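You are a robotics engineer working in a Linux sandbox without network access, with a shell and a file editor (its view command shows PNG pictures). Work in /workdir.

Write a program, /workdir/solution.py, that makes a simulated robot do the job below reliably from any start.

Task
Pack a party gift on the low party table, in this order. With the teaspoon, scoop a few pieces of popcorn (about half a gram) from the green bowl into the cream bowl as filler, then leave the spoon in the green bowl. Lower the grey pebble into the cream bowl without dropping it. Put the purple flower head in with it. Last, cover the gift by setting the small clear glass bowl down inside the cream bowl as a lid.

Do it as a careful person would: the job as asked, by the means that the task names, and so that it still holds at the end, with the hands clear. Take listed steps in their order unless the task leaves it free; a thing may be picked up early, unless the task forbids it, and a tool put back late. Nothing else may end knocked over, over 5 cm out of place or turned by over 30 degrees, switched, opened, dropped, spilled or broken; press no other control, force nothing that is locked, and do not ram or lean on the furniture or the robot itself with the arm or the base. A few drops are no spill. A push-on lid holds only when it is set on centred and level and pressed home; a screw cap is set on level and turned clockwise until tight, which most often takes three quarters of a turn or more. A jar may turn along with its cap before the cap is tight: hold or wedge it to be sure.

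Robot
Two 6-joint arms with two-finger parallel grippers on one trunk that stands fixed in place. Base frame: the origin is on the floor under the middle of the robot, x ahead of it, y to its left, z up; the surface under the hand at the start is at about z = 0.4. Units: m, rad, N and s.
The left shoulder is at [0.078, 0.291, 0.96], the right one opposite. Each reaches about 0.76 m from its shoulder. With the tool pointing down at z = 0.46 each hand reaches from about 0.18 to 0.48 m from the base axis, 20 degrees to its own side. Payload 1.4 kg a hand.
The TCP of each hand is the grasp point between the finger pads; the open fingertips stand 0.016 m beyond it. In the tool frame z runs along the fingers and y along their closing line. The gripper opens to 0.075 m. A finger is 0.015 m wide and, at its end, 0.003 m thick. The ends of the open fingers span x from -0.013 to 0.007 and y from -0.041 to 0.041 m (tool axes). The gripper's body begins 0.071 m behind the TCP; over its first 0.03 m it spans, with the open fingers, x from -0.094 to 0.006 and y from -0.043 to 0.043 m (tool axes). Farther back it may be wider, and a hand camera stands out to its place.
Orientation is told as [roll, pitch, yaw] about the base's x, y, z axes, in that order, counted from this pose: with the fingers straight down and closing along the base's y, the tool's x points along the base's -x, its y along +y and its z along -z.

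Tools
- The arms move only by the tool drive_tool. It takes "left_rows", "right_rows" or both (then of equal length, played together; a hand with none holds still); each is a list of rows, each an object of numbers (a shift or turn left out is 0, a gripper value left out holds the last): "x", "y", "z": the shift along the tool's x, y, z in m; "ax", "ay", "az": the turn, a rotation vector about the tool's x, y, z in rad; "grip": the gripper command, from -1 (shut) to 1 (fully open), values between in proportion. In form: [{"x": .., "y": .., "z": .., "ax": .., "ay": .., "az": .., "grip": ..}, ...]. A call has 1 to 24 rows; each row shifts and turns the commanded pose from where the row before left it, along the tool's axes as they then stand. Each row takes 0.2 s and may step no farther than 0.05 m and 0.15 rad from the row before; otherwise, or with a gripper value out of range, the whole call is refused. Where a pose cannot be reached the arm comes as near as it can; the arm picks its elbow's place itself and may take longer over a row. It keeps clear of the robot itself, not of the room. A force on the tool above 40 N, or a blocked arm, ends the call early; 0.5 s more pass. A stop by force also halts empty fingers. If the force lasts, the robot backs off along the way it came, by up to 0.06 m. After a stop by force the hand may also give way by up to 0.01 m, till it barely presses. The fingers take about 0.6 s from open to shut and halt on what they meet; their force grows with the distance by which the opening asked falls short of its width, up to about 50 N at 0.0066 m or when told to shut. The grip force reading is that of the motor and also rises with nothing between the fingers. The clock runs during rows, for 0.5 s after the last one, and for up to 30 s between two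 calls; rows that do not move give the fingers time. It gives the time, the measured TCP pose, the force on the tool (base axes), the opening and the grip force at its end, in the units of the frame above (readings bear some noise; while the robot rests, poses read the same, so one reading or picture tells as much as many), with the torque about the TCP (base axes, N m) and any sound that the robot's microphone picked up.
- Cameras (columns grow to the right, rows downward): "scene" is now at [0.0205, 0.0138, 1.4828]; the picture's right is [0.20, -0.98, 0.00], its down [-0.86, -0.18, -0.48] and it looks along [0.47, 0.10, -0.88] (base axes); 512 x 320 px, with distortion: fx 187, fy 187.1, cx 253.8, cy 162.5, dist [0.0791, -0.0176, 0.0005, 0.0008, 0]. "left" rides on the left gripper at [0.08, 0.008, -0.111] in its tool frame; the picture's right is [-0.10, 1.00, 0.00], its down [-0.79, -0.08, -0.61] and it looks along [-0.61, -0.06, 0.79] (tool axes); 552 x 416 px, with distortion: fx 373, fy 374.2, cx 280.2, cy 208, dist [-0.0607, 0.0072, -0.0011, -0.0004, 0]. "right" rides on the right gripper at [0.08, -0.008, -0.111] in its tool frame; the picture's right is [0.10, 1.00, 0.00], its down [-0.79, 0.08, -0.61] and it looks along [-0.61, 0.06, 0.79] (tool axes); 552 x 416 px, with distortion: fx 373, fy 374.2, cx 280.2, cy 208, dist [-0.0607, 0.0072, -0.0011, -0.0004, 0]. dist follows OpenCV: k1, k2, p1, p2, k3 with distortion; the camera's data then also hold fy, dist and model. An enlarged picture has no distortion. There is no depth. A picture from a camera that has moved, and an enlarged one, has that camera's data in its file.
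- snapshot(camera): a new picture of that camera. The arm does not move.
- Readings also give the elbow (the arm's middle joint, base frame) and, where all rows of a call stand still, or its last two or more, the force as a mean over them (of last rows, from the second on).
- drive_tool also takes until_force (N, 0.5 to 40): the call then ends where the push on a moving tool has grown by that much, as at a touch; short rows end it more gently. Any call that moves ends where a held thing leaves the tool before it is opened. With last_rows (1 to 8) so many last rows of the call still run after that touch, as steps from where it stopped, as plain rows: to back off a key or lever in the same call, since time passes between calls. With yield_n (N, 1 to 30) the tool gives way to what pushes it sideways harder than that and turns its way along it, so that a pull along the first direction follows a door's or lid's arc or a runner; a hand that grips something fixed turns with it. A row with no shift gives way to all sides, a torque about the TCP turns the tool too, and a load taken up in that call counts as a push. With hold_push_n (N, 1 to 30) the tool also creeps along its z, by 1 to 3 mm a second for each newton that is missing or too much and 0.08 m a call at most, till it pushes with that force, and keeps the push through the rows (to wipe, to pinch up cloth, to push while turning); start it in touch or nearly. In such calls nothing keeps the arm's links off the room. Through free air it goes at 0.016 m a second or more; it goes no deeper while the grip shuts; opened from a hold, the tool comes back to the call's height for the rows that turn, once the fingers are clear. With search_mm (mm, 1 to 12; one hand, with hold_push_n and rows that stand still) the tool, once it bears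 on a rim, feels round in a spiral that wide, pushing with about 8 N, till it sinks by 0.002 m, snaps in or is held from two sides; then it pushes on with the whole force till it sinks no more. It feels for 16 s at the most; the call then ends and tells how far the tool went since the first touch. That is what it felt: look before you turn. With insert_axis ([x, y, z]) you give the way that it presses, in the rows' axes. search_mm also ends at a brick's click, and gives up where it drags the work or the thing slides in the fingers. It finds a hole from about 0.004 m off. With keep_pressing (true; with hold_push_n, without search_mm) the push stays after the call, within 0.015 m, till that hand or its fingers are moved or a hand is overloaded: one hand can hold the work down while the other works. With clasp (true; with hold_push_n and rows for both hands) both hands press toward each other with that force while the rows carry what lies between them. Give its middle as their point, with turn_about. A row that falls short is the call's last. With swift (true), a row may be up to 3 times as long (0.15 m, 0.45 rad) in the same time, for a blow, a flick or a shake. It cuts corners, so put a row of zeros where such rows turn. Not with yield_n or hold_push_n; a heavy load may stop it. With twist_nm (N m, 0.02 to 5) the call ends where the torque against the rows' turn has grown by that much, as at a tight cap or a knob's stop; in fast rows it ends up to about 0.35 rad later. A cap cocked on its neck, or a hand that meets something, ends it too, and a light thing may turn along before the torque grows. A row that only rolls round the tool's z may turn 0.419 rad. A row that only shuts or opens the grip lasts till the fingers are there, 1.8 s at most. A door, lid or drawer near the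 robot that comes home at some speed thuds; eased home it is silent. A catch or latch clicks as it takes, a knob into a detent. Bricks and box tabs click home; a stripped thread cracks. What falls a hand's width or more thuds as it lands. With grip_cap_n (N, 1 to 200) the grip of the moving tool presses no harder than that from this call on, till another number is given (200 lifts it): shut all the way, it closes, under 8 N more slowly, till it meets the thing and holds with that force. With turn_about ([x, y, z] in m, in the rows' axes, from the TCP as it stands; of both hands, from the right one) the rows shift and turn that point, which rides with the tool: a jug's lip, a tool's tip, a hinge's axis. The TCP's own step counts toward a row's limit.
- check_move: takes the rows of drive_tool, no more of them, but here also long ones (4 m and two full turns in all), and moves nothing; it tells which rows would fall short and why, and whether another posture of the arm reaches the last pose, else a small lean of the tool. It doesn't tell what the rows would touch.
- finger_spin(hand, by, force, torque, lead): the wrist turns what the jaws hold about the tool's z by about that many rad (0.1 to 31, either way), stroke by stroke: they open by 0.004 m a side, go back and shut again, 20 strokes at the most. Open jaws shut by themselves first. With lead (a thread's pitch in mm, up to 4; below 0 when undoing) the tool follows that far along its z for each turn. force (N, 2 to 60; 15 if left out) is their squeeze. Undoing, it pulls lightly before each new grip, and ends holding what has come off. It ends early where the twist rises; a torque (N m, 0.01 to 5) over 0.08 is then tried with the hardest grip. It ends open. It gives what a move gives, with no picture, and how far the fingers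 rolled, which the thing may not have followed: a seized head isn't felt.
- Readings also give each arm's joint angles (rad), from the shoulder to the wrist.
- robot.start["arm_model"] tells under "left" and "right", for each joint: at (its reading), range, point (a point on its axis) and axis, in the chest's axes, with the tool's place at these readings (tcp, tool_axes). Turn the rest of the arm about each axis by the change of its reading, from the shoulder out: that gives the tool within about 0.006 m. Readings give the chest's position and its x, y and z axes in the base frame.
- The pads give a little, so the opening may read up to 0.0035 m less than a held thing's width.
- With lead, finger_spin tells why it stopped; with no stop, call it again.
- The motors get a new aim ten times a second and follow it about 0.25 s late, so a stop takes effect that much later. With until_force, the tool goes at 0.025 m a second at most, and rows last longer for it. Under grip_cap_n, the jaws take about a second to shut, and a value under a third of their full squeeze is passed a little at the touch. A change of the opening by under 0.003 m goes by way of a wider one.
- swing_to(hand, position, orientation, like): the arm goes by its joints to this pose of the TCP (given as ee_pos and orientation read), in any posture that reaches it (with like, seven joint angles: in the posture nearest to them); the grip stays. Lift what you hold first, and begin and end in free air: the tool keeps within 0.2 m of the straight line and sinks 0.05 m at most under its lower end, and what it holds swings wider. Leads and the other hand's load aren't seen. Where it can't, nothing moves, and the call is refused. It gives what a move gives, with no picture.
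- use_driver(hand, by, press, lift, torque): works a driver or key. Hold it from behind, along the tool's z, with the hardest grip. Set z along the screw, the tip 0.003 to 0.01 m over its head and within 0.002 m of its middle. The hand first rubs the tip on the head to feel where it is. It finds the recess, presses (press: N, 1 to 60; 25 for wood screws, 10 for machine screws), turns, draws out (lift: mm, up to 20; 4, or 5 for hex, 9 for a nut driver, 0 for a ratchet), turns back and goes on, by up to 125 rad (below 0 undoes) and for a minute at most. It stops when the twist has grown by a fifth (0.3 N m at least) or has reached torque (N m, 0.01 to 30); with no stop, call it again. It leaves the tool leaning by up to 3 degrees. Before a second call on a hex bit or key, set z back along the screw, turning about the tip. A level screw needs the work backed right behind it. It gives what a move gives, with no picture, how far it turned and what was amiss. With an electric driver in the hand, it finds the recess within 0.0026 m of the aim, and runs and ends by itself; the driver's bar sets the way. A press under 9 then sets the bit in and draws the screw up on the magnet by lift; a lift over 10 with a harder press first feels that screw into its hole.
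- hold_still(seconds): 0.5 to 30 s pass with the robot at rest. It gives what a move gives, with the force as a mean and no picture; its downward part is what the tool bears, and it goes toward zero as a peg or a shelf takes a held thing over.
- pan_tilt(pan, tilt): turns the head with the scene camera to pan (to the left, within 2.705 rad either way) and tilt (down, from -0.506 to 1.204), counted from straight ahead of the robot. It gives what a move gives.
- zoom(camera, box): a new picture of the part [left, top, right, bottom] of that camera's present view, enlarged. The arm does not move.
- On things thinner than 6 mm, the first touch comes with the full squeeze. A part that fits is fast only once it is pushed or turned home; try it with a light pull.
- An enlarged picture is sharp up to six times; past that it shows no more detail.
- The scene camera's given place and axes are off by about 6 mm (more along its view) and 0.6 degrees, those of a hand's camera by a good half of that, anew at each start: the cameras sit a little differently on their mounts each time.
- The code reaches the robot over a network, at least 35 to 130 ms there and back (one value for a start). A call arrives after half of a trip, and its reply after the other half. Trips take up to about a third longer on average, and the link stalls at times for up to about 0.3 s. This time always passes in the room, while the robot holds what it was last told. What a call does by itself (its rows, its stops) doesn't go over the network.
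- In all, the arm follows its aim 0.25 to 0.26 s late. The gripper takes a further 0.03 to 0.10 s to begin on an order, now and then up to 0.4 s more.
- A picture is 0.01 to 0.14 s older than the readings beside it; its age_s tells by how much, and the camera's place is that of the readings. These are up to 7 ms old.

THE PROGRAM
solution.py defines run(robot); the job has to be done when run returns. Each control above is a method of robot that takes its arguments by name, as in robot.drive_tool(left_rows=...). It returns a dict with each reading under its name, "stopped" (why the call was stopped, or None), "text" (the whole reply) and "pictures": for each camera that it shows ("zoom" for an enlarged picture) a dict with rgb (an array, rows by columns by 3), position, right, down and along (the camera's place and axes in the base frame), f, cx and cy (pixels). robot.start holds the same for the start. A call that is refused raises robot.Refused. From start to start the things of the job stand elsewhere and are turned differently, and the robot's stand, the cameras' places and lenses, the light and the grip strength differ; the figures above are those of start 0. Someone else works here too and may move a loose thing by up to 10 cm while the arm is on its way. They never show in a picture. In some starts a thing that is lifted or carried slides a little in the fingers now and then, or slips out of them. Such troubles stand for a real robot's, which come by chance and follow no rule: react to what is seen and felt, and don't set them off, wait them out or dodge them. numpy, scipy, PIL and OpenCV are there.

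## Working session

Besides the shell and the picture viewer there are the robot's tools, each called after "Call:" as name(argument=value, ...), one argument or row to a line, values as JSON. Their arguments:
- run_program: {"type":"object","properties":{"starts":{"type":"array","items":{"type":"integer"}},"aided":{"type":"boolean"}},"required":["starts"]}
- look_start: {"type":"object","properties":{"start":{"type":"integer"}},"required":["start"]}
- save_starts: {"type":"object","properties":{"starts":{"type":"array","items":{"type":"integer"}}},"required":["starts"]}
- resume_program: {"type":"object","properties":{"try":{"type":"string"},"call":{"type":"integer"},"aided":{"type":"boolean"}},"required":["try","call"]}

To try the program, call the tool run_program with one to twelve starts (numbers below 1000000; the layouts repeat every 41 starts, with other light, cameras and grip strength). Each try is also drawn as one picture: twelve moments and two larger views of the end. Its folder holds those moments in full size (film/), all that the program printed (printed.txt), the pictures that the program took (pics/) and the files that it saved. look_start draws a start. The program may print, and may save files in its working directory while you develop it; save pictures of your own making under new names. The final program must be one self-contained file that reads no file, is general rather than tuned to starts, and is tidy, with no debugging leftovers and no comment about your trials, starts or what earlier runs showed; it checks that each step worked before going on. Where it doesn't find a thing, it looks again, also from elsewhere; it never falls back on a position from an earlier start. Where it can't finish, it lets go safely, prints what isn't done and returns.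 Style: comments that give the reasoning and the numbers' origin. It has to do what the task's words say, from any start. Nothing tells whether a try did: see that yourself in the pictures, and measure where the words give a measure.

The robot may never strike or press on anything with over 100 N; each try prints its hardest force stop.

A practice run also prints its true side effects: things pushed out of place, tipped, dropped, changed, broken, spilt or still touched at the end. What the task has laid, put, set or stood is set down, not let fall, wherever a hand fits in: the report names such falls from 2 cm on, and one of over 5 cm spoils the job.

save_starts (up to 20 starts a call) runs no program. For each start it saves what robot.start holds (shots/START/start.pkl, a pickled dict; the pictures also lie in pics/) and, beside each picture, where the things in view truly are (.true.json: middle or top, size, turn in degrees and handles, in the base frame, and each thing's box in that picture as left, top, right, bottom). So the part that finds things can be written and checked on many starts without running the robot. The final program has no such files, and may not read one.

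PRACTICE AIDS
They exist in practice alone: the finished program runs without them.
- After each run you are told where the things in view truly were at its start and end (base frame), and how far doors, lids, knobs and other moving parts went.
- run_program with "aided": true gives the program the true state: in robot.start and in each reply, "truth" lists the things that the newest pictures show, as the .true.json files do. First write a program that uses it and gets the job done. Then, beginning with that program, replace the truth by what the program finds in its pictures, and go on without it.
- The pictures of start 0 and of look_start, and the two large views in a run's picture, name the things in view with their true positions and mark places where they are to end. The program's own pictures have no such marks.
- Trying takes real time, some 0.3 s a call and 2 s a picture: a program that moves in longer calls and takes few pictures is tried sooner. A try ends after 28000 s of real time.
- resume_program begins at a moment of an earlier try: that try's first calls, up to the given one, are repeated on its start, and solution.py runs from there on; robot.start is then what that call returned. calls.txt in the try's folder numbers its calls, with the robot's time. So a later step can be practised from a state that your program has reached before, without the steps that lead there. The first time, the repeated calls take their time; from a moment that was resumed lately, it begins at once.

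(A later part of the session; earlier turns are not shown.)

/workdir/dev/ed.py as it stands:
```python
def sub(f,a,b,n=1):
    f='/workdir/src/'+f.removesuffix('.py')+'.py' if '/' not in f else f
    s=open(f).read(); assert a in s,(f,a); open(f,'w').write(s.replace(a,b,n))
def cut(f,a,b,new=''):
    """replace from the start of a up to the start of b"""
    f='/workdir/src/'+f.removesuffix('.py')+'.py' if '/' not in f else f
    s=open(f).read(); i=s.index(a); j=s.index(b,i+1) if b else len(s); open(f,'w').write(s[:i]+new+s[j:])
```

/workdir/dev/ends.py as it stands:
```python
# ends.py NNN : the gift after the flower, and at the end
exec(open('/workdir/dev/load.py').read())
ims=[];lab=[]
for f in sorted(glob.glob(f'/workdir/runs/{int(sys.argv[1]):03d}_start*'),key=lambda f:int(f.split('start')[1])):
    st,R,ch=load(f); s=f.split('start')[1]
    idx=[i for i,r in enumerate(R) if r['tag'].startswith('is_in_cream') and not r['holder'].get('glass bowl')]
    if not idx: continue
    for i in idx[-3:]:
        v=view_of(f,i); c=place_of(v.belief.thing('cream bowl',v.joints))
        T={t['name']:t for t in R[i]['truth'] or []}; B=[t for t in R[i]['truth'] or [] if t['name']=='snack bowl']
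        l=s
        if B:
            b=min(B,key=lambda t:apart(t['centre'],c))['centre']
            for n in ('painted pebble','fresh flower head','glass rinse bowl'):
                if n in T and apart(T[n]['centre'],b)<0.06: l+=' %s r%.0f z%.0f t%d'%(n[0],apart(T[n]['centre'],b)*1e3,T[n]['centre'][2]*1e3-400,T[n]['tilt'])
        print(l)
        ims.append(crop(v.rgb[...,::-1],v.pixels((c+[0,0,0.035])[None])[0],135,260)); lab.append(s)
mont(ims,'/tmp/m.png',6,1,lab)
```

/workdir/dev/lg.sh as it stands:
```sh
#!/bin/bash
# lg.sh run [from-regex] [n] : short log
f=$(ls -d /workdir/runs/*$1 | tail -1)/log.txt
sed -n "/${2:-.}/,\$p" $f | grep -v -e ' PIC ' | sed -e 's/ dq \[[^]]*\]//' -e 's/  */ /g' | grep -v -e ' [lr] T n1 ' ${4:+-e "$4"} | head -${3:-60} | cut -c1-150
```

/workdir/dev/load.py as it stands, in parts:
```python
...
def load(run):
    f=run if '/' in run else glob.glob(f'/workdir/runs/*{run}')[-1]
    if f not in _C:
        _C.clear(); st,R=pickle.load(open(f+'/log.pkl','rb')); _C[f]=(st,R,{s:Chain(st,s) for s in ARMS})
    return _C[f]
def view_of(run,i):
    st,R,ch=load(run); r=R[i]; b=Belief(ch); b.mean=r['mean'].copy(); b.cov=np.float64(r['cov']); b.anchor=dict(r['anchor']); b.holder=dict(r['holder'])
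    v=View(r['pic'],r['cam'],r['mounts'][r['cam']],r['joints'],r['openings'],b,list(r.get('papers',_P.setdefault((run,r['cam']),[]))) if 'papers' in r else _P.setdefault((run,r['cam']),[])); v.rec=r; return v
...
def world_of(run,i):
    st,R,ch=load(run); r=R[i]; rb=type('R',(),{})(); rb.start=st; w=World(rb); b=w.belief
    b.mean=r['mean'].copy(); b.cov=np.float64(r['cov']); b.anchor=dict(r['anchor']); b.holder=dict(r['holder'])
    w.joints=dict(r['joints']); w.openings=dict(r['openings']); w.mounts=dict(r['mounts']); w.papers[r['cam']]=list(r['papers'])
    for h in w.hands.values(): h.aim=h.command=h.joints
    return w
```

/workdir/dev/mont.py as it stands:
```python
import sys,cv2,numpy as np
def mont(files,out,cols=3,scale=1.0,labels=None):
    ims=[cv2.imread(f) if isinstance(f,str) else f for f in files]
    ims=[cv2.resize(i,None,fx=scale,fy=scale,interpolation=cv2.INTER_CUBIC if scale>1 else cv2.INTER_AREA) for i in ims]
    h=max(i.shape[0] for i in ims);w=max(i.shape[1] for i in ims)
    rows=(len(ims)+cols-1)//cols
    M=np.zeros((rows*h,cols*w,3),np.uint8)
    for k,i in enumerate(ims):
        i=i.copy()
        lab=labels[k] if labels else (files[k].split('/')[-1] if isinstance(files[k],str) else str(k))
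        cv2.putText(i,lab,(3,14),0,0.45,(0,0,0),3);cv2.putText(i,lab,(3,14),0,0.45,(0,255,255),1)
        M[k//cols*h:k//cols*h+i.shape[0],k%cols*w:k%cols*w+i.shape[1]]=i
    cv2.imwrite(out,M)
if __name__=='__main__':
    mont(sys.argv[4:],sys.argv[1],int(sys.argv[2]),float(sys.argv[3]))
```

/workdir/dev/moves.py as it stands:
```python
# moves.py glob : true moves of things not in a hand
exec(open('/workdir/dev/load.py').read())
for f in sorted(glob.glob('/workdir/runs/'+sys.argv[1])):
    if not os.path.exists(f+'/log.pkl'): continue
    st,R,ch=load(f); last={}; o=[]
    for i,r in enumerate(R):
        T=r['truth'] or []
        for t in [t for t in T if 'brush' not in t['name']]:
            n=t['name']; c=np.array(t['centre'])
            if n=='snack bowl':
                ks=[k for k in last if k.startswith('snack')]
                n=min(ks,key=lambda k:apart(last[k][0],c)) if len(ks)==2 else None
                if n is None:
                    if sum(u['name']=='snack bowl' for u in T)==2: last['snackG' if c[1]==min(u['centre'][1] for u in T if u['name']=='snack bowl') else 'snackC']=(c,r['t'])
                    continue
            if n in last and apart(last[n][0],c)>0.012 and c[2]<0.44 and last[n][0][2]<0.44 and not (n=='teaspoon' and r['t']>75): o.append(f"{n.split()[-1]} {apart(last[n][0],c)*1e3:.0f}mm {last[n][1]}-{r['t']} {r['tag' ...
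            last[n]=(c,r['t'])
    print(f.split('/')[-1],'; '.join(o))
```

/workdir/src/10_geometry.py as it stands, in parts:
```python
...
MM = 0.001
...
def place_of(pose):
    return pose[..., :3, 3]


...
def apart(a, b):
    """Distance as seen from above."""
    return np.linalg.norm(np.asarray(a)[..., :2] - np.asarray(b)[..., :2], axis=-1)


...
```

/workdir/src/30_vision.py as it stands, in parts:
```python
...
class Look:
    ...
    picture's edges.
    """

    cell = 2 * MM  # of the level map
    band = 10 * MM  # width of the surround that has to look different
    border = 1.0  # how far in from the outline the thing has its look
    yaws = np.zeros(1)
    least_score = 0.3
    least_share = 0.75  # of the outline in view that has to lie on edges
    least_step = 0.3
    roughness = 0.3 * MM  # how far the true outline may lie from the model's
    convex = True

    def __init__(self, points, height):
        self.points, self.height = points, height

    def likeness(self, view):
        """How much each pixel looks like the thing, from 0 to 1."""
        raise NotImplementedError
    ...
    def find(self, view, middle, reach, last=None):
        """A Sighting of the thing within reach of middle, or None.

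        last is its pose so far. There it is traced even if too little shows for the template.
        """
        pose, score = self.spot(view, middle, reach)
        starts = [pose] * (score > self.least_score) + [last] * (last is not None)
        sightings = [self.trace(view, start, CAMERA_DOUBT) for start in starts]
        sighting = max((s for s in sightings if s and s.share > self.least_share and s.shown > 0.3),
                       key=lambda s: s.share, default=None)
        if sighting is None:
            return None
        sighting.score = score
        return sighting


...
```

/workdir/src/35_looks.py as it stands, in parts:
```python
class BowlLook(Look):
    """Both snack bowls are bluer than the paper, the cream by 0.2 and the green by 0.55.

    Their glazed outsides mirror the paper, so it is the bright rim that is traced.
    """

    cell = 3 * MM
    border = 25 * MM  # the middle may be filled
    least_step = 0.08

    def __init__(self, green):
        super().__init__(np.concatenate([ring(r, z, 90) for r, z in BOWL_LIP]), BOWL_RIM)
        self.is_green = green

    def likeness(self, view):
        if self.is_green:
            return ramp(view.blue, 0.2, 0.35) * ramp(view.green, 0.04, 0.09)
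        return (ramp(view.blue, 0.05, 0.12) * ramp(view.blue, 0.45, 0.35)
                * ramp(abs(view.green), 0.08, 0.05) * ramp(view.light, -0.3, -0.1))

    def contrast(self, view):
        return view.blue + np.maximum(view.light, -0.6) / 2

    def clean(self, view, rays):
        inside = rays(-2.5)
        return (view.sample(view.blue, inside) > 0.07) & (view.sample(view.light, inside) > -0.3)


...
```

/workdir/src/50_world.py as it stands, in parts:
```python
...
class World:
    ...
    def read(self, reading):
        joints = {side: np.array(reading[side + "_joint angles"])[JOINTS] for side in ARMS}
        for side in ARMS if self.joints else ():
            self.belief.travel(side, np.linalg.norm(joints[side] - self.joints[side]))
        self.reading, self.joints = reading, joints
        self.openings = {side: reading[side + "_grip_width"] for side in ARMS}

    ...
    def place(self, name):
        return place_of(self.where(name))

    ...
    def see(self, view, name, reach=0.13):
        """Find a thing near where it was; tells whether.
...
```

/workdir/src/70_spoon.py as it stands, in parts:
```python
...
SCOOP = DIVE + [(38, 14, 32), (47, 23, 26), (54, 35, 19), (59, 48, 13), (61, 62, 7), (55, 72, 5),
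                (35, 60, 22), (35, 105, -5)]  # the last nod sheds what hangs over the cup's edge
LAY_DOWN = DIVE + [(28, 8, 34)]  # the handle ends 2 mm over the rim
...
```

View /tmp/m.png

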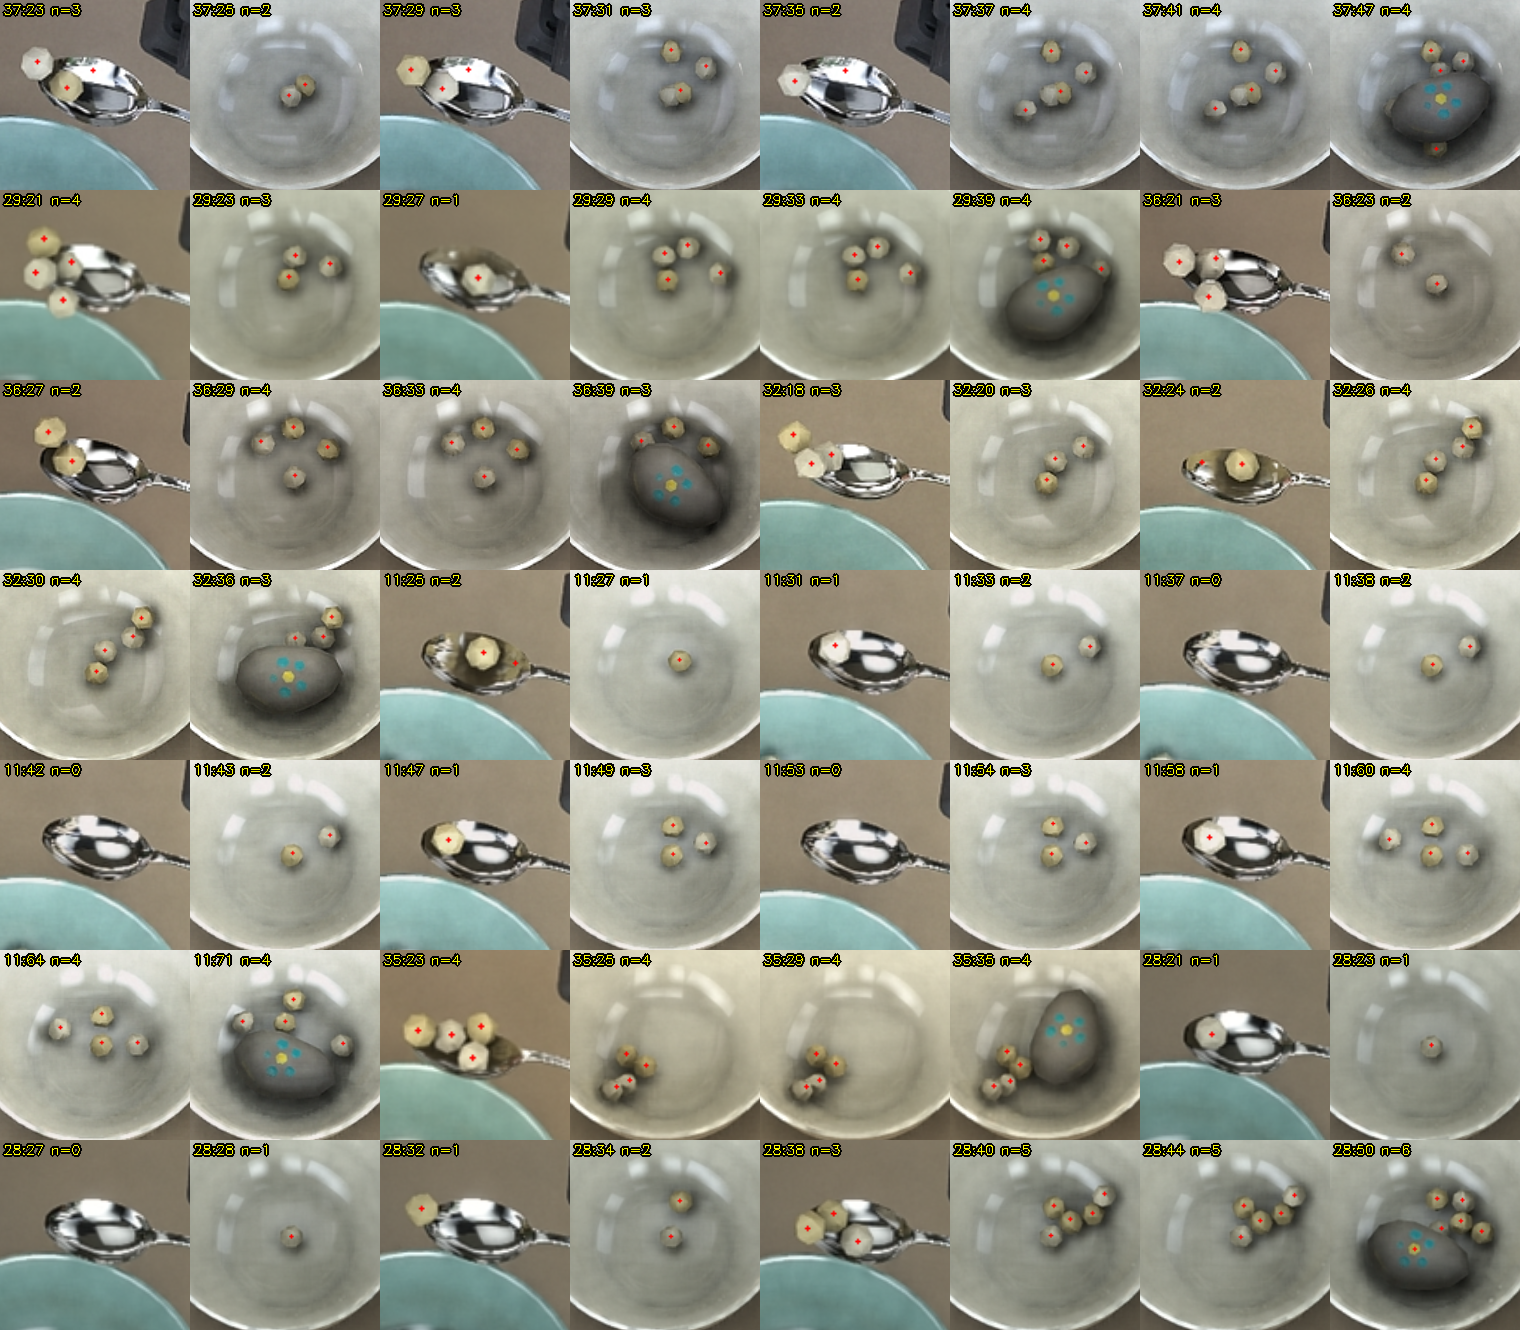

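```bash
cd /workdir; python - <<'E'
exec(open('/workdir/dev/load.py').read())
ims=[];lab=[]
for run in sorted(glob.glob('/workdir/runs/028_*'))+sorted(glob.glob('/workdir/runs/027_*'))[2:8]:
    st,R,ch=load(run); r=R[-1]; ims.append(r['pic']['rgb'][...,::-1].copy()); lab.append(run[-11:])
mont(ims,'/tmp/m.png',4,0.78,lab)
E
```

```text
(no output)
```

View /tmp/m.png

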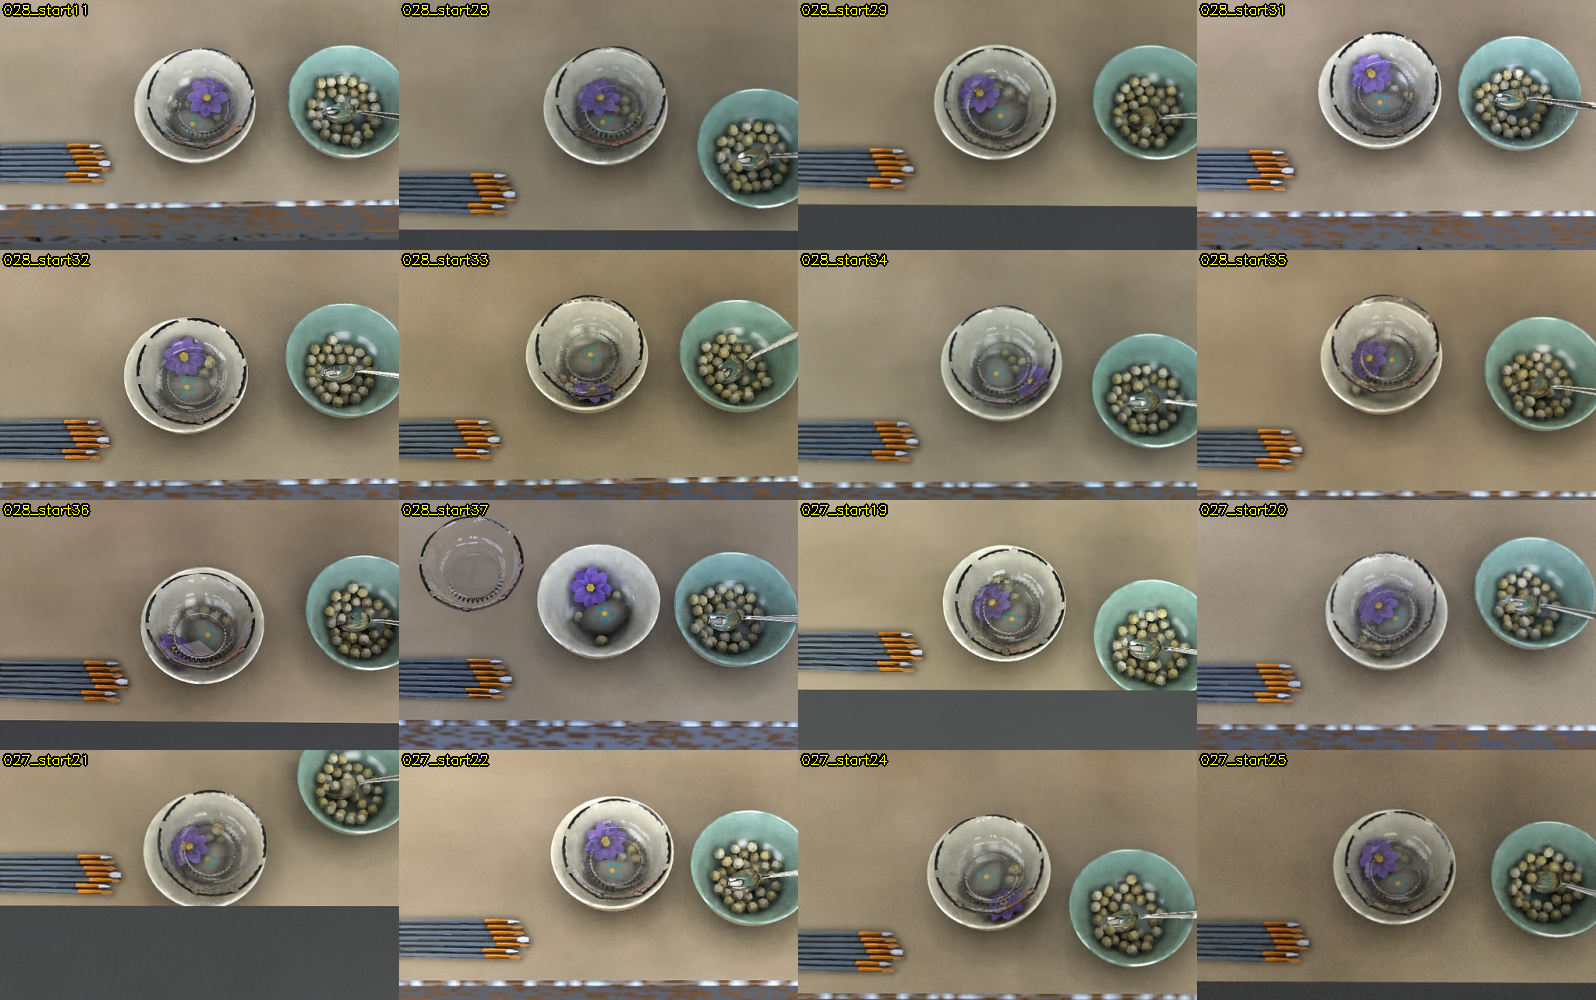

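```bash
cd /workdir; cat > /tmp/e.py <<'E'
exec(open('/workdir/dev/ed.py').read())
sub('30_vision','''    least_share = 0.75  # of the outline in view that has to lie on edges
''','''    least_share = 0.75  # of the outline in view that has to lie on edges
    known_share = 1.0  # and the share that does where the thing is known to be
''')
sub('30_vision','''        sighting = max((s for s in sightings if s and s.share > self.least_share and s.shown > 0.3),
                       key=lambda s: s.share, default=None)
        if sighting is None:
            return None
        sighting.score = score
        return sighting
''','''        sightings = [sighting for sighting in sightings if sighting and sighting.shown > 0.3]
        if not sightings:
            return None
        best = max(sightings, key=lambda sighting: sighting.share)
        best.score = score
        known = last is not None and apart(place_of(best.pose), place_of(last)) < 10 * MM
        return best if best.share > self.least_share or known and best.share > self.known_share \\
            else None
''')
sub('35_looks','''    border = 25 * MM  # the middle may be filled
    least_step = 0.08
''','''    border = 25 * MM  # the middle may be filled
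    least_step = 0.08
    known_share = 0.4  # against the floor, or through the glass, half of the rim has no edge
''')
sub('70_spoon','(35, 60, 22), (35, 105, -5)]','(35, 60, 15), (35, 105, -5)]')
E
python /tmp/e.py; grep -a HELD.glass runs/028_start37/log.txt | cut -c1-110; dev/lg.sh 028_start32 'make_way' 75 'bowl ok|HELD' | cut -c1-125;  python dev/moves.py '028_*'; python - <<'E'
exec(open('/workdir/dev/load.py').read())
for run in sorted(glob.glob('/workdir/runs/02[678]_*')):
    st,R,ch=load(run); out=[]
    for i,r in enumerate(R):
        if r['tag'].startswith('over_cream/has') and r['cam']=='left' and r['holder'].get('glass bowl'):
            w=world_of(run,i); v=view_of(run,i); v.belief=w.belief; b=w.place('cream bowl'); ok=w.see(v,'cream bowl'); out.append('%d:%.1f'%(ok,apart(b,w.place('cream bowl'))*1e3))
    print(run[-11:],*out,end=' | ')
E
```

```text
 449.3 HELD glass bowl true-believed [2.  0.7 7.4] yaw 157.0 -20 tilt 6 1 w 2.8
 449.3 HELD glass bowl true-believed [2.  0.7 7.4] yaw 157.0 -20 tilt 6 1 w 2.8
 452.1 HELD glass bowl true-believed [1.7 1.7 7.2] yaw 157.0 -20 tilt 6 0 w 2.8
 452.1 HELD glass bowl true-believed [1.7 1.7 7.2] yaw 157.0 -20 tilt 6 0 w 2.8
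 455.0 HELD glass bowl true-believed [2.5 1.6 7.7] yaw 157.0 -20 tilt 7 0 w 2.8
 455.0 HELD glass bowl true-believed [2.5 1.6 7.7] yaw 157.0 -20 tilt 7 0 w 2.8
 464.6 HELD glass bowl true-believed [-15.9  -3.9   4.3] yaw -41.0 144 tilt 25 30 w 2.8
 464.6 HELD glass bowl true-believed [-15.9  -3.9   4.3] yaw -41.0 144 tilt 25 30 w 2.8
 464.6 HELD glass bowl true-believed [-15.9  -3.9   4.3] yaw -41.0 144 tilt 25 30 w 2.8
 476.8 HELD glass bowl true-believed [3.1 0.8 7.6] yaw 157.0 -20 tilt 4 3 w 2.8
 476.8 HELD glass bowl true-believed [3.1 0.8 7.6] yaw 157.0 -20 tilt 4 3 w 2.8
 479.7 HELD glass bowl true-believed [4.  1.2 7.4] yaw 157.0 -20 tilt 6 0 w 2.8
 479.7 HELD glass bowl true-believed [4.  1.2 7.4] yaw 157.0 -20 tilt 6 0 w 2.8
 482.6 HELD glass bowl true-believed [4.2 1.8 7.5] yaw 158.0 -20 tilt 6 0 w 2.8
 482.6 HELD glass bowl true-believed [4.2 1.8 7.5] yaw 158.0 -20 tilt 6 0 w 2.8
 492.2 HELD glass bowl true-believed [-16.6  -4.4   4.5] yaw -41.0 144 tilt 25 30 w 2.8
 492.2 HELD glass bowl true-believed [-16.6  -4.4   4.5] yaw -41.0 144 tilt 25 30 w 2.8
 492.2 HELD glass bowl true-believed [-16.6  -4.4   4.5] yaw -41.0 144 tilt 25 30 w 2.8
 504.4 HELD glass bowl true-believed [1.8 0.7 7. ] yaw 157.0 -20 tilt 4 2 w 2.8
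 504.4 HELD glass bowl true-believed [1.8 0.7 7. ] yaw 157.0 -20 tilt 4 2 w 2.8
 507.3 HELD glass bowl true-believed [2.9 0.6 7.4] yaw 157.0 -20 tilt 7 1 w 2.8
 507.3 HELD glass bowl true-believed [2.9 0.6 7.4] yaw 157.0 -20 tilt 7 1 w 2.8
 510.0 HELD glass bowl true-believed [3.1 0.8 7.5] yaw 158.0 -20 tilt 6 1 w 2.8
 510.0 HELD glass bowl true-believed [3.1 0.8 7.5] yaw 158.0 -20 tilt 6 1 w 2.8
 519.9 HELD glass bowl true-believed [-16.   -4.5   4.4] yaw -41.0 144 tilt 25 30 w 2.8
 519.9 HELD glass bowl true-believed [-16.   -4.5   4.4] yaw -41.0 144 tilt 25 30 w 2.8
 519.9 HELD glass bowl true-believed [-16.   -4.5   4.4] yaw -41.0 144 tilt 25 30 w 2.8
 229.8 >> make_way
 232.8 l n11 at [332.3 460.8 696.5] err [ 2.6 0.3 -3.9] F [ 4.5 2. -3.8] w 74.9
 232.8 >> take_glass
 232.8 >> inspect glass bowl
 235.7 l n11 at [482.6 182.9 553.7] err [-4.4 -1.5 3.1] F [-8. 3. 4.6] w 74.9
 236.7 learn cream bowl ok shown 0.43 share 1.00 d [ 0.3 -1.3 0.2] [-0. -0. 0.] -> [434. 29.6 399.6] -0
 236.7 learn glass bowl ok shown 0.86 share 0.94 d [-0.4 1.3 2.4] [ 0.2 0.1 -0.1] -> [496.7 179.4 400.7] -0
 238.2 l grip 28 cap 200 -> 27.8 0.1
 241.7 l n15 at [437.8 192.5 488. ] err [ 0.5 -2.9 -2.3] F [-0.6 0.4 4.9] w 27.8
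 241.7 >> has_stayed glass bowl
 242.8 learn glass bowl ok shown 0.59 share 0.96 d [-1.6 2.7 -0. ] [-0.3 0. 0.4] -> [496.8 179.2 400.8] 0
 244.4 l n4 at [426.7 199.2 457.7] err [-1.1 0.7 0.9] F [-1.1 -0.2 3.1] w 27.8
 245.4 l n2 at [429.5 198.8 456.5] err [ 1.6 0.6 -0.4] F [-0.9 -0.1 2.5] w 27.8
 246.4 l n2 at [424.6 199. 456.3] err [-3.4 0.8 -0.5] F [ 1.1 -0.1 -5.5] w 27.8
 247.6 l n3 at [431.8 197.1 458.2] err [ 4. -1.1 1.2] F [2. 0.7 3.7] w 27.8
 249.1 l n5 at [437.9 196.8 439.4] err [0.9 0.9 0.1] F [-0.7 -0.9 3.7] w 27.8
 250.1 l grip 0 cap 200 -> 2.9 59.4
 251.3 l n3 at [424.1 199. 441. ] err [-11.6 1.9 -5.7] F [-0.2 0.6 -4.3] w 2.9
 251.3 >> rake_flower
 255.9 l n20 at [566.6 251.2 516.9] err [-6.5 -0.3 3.5] F [-8. 0.9 4. ] w 2.9
 257.2 l n4 at [577.8 251.8 493.4] err [4.2 1.2 0.3] F [-8.9 1.3 5.2] w 2.9
 258.4 l n3 at [572.3 250. 491.1] err [-1.3 -0.4 -1.9] F [ 3.8 -0.5 -4.3] w 2.9
 259.4 l n2 at [573.6 249.1 492.2] err [-0.1 -1.4 -0.7] F [-5.2 1.8 0.8] w 2.9
 260.8 l n4 at [573.9 252.2 478.5] err [0.2 1.7 0.6] F [-4.1 0.4 3.2] w 2.9
 263.1 TOUCH True tip 58.7 load 14.6
 267.1 l T n17 at [496.1 276.8 471.8] err [ 1. -0.7 -0.7] F [ 3.7 -1.2 -5.7] w 2.9
 269.1 l n7 at [494.8 277.1 520.8] err [-1.2 0.2 -1.2] F [ 1.8 -0.8 -5.5] w 2.9
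 272.2 l n13 at [377.4 277.8 519.3] err [ 2.6 0.7 -1.5] F [ 0.8 -0.8 2.1] w 2.9
 272.2 HELD glass bowl true-believed [-1. 0.9 5.7] yaw -174.0 3 tilt 7 14 w 2.9
 272.2 learn flower ok shown 1.00 share 1.00 d [ 78.6 -25.8 0.2] [ 0. -0.1 -0. ] -> [617.1 240.5 400. ] -0
 272.2 >> rake_flower
 276.4 l n17 at [569.7 251.3 514.9] err [-3.6 1. 1.1] F [-7.7 0.7 5.1] w 2.9
 277.8 l n4 at [575.5 249.1 493.9] err [ 2.2 -1. 0.9] F [-3.4 0. 2.1] w 2.9
 279.0 l n2 at [575.2 246.4 493.9] err [ 1.9 -3.7 0.9] F [-8. 2.4 4.7] w 2.9
 280.2 l n3 at [577.2 250.2 495.1] err [4. 0. 2.1] F [ 1.4 -1.2 -3. ] w 2.9
 281.6 l n4 at [571.7 249.9 493.1] err [-1.6 -0.3 0.2] F [ 3.4 -0.8 -3.3] w 2.9
 282.9 l n4 at [570.1 251.2 475.6] err [-3.2 1. -2.3] F [-7.4 1.8 5.7] w 2.9
 292.4 TOUCH True tip 38.4 load -4.5
 296.4 l T n17 at [497.2 275.3 454.8] err [ 6.9 -1.3 2.9] F [-4.1 -0.3 2.8] w 2.9
 298.4 l n7 at [497.2 274.4 501.8] err [ 0. -0.9 -3.1] F [ 3.1 0.1 -6.4] w 2.9
 302.0 l n15 at [378.5 275.9 500.7] err [ 1.3 1.4 -1. ] F [0.3 0.9 2.4] w 2.9
 302.0 HELD glass bowl true-believed [0.4 2.2 5.8] yaw -174.0 3 tilt 7 14 w 2.9
 302.0 learn flower ok shown 1.00 share 1.00 d [ 69.8 -23.3 0.2] [ 0. -0. -0.] -> [608.3 242.7 400. ] -0
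 302.0 >> rake_flower
 306.3 l n18 at [566.4 257.2 521.2] err [-2.5 -1. 4.1] F [-8.3 0.5 6.4] w 2.9
 307.7 l n4 at [568.8 257.9 495.9] err [-0.1 -0.2 -0.3] F [-6. 0.2 4.6] w 2.9
 309.1 l n4 at [568.8 258.5 481.1] err [-0.1 0.3 -0.1] F [-3.9 0.9 2.8] w 2.9
 319.2 TOUCH False tip 39.9 load -4.6
 322.8 l T n15 at [536.9 268.8 474.6] err [39.5 -5.3 18.3] F [-3.1 -0.8 4.6] w 2.9
 325.6 l n11 at [535.1 270.4 521.9] err [-1.8 1.5 -2.7] F [ 1.8 0.7 -5.2] w 2.9
 328.8 l n13 at [416.5 270.1 519.9] err [ 1.4 -0.3 -1.9] F [-1.8 1.2 2.5] w 2.9
 328.8 HELD glass bowl true-believed [-0.7 3.4 5.6] yaw -180.0 -3 tilt 4 11 w 2.9
 328.8 learn flower ok shown 0.96 share 0.79 d [ 3.4 -1.2 0.1] [ 0. -0. 0.] -> [541.6 257.3 400. ] -0
 328.8 >> set_down
 332.0 l n12 at [467.4 177.1 469.7] err [0.7 1.3 0.1] F [-1. 1.5 4.5] w 2.9
 332.9 l n2 at [465.2 176.6 458.9] err [-1.5 0.8 -1.7] F [-1.5 1. 3.5] w 2.9
 333.9 l n2 at [466.9 174.3 461.2] err [ 0.2 -1.5 0.5] F [ 1.3 -0.5 -6. ] w 2.9
 334.9 l n2 at [467.7 177.4 461.5] err [1. 1.6 0.8] F [ 1.1 -0.2 -1. ] w 2.9
 335.9 l n2 at [467.4 175.4 459.9] err [ 0.7 -0.3 -0.8] F [-1.4 0.7 0.9] w 2.9
 337.2 l n4 at [467.3 175.5 447.2] err [ 0.7 -0.3 1.5] F [ 0.6 0. -1.1] w 2.9
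 343.5 TOUCH True tip 19.9 load -2.3
 343.5 >> let_go
 344.4 l grip 19 cap 200 -> 18.7 0.0
 347.0 l n10 at [472.6 176.2 489.9] err [ 7.9 -2.3 6.2] F [ 0.5 -0.8 -3.3] w 18.7
 347.0 >> inspect flower
 354.8 l n19 at [518.1 262.3 516. ] err [-3.9 1.3 0.5] F [-3. 0. 2.7] w 18.7
 356.0 l grip 75 cap 200 -> 74.9 0.1
 357.0 learn glass bowl ok shown 0.49 share 0.99 d [5.5 6.8 3.1] [-0.2 -0.6 0. ] -> [524.7 142.5 400.1] 0
 357.0 learn flower ok shown 1.00 share 1.00 d [-2.4 2. -0.4] [-0. 0.2 0.1] -> [540.5 257.8 400. ] -0
 358.3 l grip 68 cap 200 -> 67.9 0.0
 361.6 l n14 at [545.2 258.3 468.4] err [ 5.6 -1. 0.7] F [-3.6 0.2 5.2] w 67.9
 361.6 >> has_stayed flower
 362.7 learn flower ok shown 0.64 share 1.00 d [-2.8 2. -2.2] [0.1 0.3 0.2] -> [540.5 257.9 400. ] -0
 364.6 l n5 at [526.7 261.3 437.2] err [ 1. -2.1 -0.1] F [-4.6 -0.3 7. ] w 67.9
 365.6 l n2 at [524.8 265.2 436.5] err [-1.2 1.9 -0.8] F [ 1.1 -1.1 -5.3] w 67.9
028_start11 teaspoon 54mm 45.2-73.8 take_spoon/inspect
028_start28 
028_start29 
028_start31 
028_start32 head 69mm 302.0-328.8 take_flower/make_way; bowl 94mm 357.0-362.7 take_flower/has_stayed
028_start33 
028_start34 head 44mm 247.2-277.8 take_flower/make_way
028_start35 teaspoon 77mm 41.9-46.2 pinch_spoon/has_stayed; head 49mm 266.6-293.9 take_flower/make_way
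028_start36 head 16mm 354.6-375.3 is_in_cream/inspect
028_start37 teaspoon 27mm 53.0-71.8 take_spoon/inspect
026_start10 1:0.0 | 026_start11 | 026_start13 1:0.0 | 026_start14 1:0.0 | 026_start15 1:0.0 1:0.0 | 026_start17 1:0.5 | 026_start18 1:0.0 | /026_start4 1:0.0 | /026_start6 1:0.9 | /026_start7 1:0.0 | 027_start10 1:0.0 1:0.5 | 027_start11 | 027_start19 1:0.0 | 027_start20 1:0.0 1:0.5 1:0.0 1:0.3 | 027_start21 1:1.5 | 027_start22 1:0.7 1:0.0 | 027_start24 1:0.0 | 027_start25 1:0.0 | 027_start26 1:0.0 | 027_start27 1:0.0 | 028_start11 1:0.4 | 028_start28 1:1.0 | 028_start29 1:0.3 | 028_start31 1:0.3 1:0.0 1:0.5 | 028_start32 1:0.0 | 028_start33 1:1.6 | 028_start34 1:0.3 1:0.0 1:0.0 1:0.4 | 028_start35 1:0.0 1:0.0 1:0.0 1:0.7 | 028_start36 1:0.8 | 028_start37 1:0.0 1:1.2 1:1.3 1:0.9 0:0.0 0:0.0 1:0.9 0:0.0 1:1.2 | 
```

```bash
cd /workdir; for d in runs/02[678]_*; do grep -a HELD.glass $d/log.txt | grep -a 'tilt [0-9]* [0-2] ' | tail -1 | sed "s/.*believed/${d#runs/}/"; done; python dev/ends.py 028 | tail -12
```

```text
026_start10 [2.1 2.5 1.6] yaw 149.0 0 tilt 5 1 w 5.3
026_start13 [ 0.1 -4.7  2.6] yaw 144.0 -30 tilt 9 1 w 4.7
026_start14 [0.2 1.7 2.7] yaw 131.0 -20 tilt 5 0 w 5.3
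026_start15 [-1.5 -2.9  4.3] yaw 148.0 -30 tilt 6 0 w 5.5
026_start17 [ 4.2 -1.7  1.5] yaw 160.0 -20 tilt 6 0 w 2.7
026_start18 [2.  1.1 1.5] yaw 160.0 -20 tilt 6 1 w 2.7
026_start4 [-0.2 -3.4  2.1] yaw 148.0 -40 tilt 5 1 w 5.5
026_start6 [-2.6 -5.3  2.4] yaw 142.0 -30 tilt 6 0 w 2.7
026_start7 [2.  0.1 3.2] yaw 144.0 -39 tilt 5 1 w 3.4
027_start10 [3.2 1.2 2.6] yaw 159.0 -20 tilt 8 1 w 2.7
027_start19 [-3.9 -0.8  2.9] yaw 141.0 -29 tilt 7 0 w 2.7
027_start20 [ 1.9 -3.3  3.4] yaw 147.0 -20 tilt 6 0 w 4.3
027_start21 [ 2.2 -1.5  4.1] yaw 119.0 -60 tilt 5 1 w 5.8
027_start22 [1.3 1.2 3.8] yaw 162.0 -20 tilt 6 0 w 3.1
027_start24 [ 2.8 -0.   3.2] yaw 149.0 -40 tilt 6 1 w 5.5
027_start25 [1.2 0.8 1.6] yaw 148.0 -30 tilt 5 1 w 2.9
027_start26 [-3.  -6.1  2.3] yaw 143.0 -30 tilt 8 0 w 2.7
027_start27 [ 2.1 -1.7  2.7] yaw 127.0 -30 tilt 5 1 w 5.7
028_start11 [-2.6 -1.5  1.6] yaw 139.0 -40 tilt 6 1 w 5.6
028_start28 [-1.8 -4.1  1.2] yaw 143.0 -30 tilt 6 1 w 2.6
028_start29 [-5.7 -2.9  1.5] yaw 105.0 -69 tilt 5 1 w 4.8
028_start31 [-0.7  3.6  4. ] yaw 153.0 -30 tilt 6 0 w 2.7
028_start32 [ 6.9  2.3 -0.9] yaw 141.0 -30 tilt 7 1 w 2.9
028_start33 [2.7 6.  1.9] yaw 163.0 -20 tilt 6 0 w 3.1
028_start34 [-0.4 -3.   5. ] yaw 147.0 -0 tilt 9 2 w 2.7
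028_start35 [ 1.8 -1.5  2.6] yaw 167.0 10 tilt 5 2 w 4.8
028_start36 [-0.5 -0.5  2.8] yaw 148.0 -30 tilt 7 1 w 5.8
028_start37 [3.1 0.8 7.5] yaw 158.0 -20 tilt 6 1 w 2.8
31 p r4 z15 t0 f r36 z28 t23 g r8 z50 t12
32 p r7 z19 t19
32 p r5 z15 t0 f r36 z25 t29 g r8 z48 t8
33 p r16 z15 t0
33 p r16 z15 t0 f r34 z24 t36 g r10 z47 t8
34 p r6 z15 t0
34 p r6 z15 t0 f r38 z23 t38 g r8 z47 t2
35 p r16 z15 t0
35 p r16 z15 t0 f r20 z20 t25 g r10 z55 t1
36 p r9 z18 t16
36 p r7 z15 t0 f r39 z24 t45 g r3 z47 t10
37 p r11 z17 t6
```

```bash
cd /workdir; ls; wc -l src/*.py; cat dev/build.sh; ls runs | tail -5
```

```text
__pycache__
dev
log.txt
pics
runs
shots
solution.py
src
start0
   166 src/10_geometry.py
   109 src/15_shapes.py
    90 src/20_belief.py
   288 src/30_vision.py
    14 src/32_fingers.py
   173 src/35_looks.py
    45 src/37_popcorn.py
   186 src/40_motion.py
   166 src/50_world.py
    73 src/60_planning.py
    91 src/65_search.py
   122 src/68_handling.py
   329 src/70_spoon.py
   265 src/80_gift.py
    73 src/90_run.py
  2190 total
#!/bin/bash
# build.sh [experiment.py] : joins the parts with the practice logging
cd /workdir; cat src/[0-9]*.py $1 dev/debug.py > solution.py; python3 -m py_compile solution.py && wc -l solution.py
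028_start33
028_start34
028_start35
028_start36
028_start37
```

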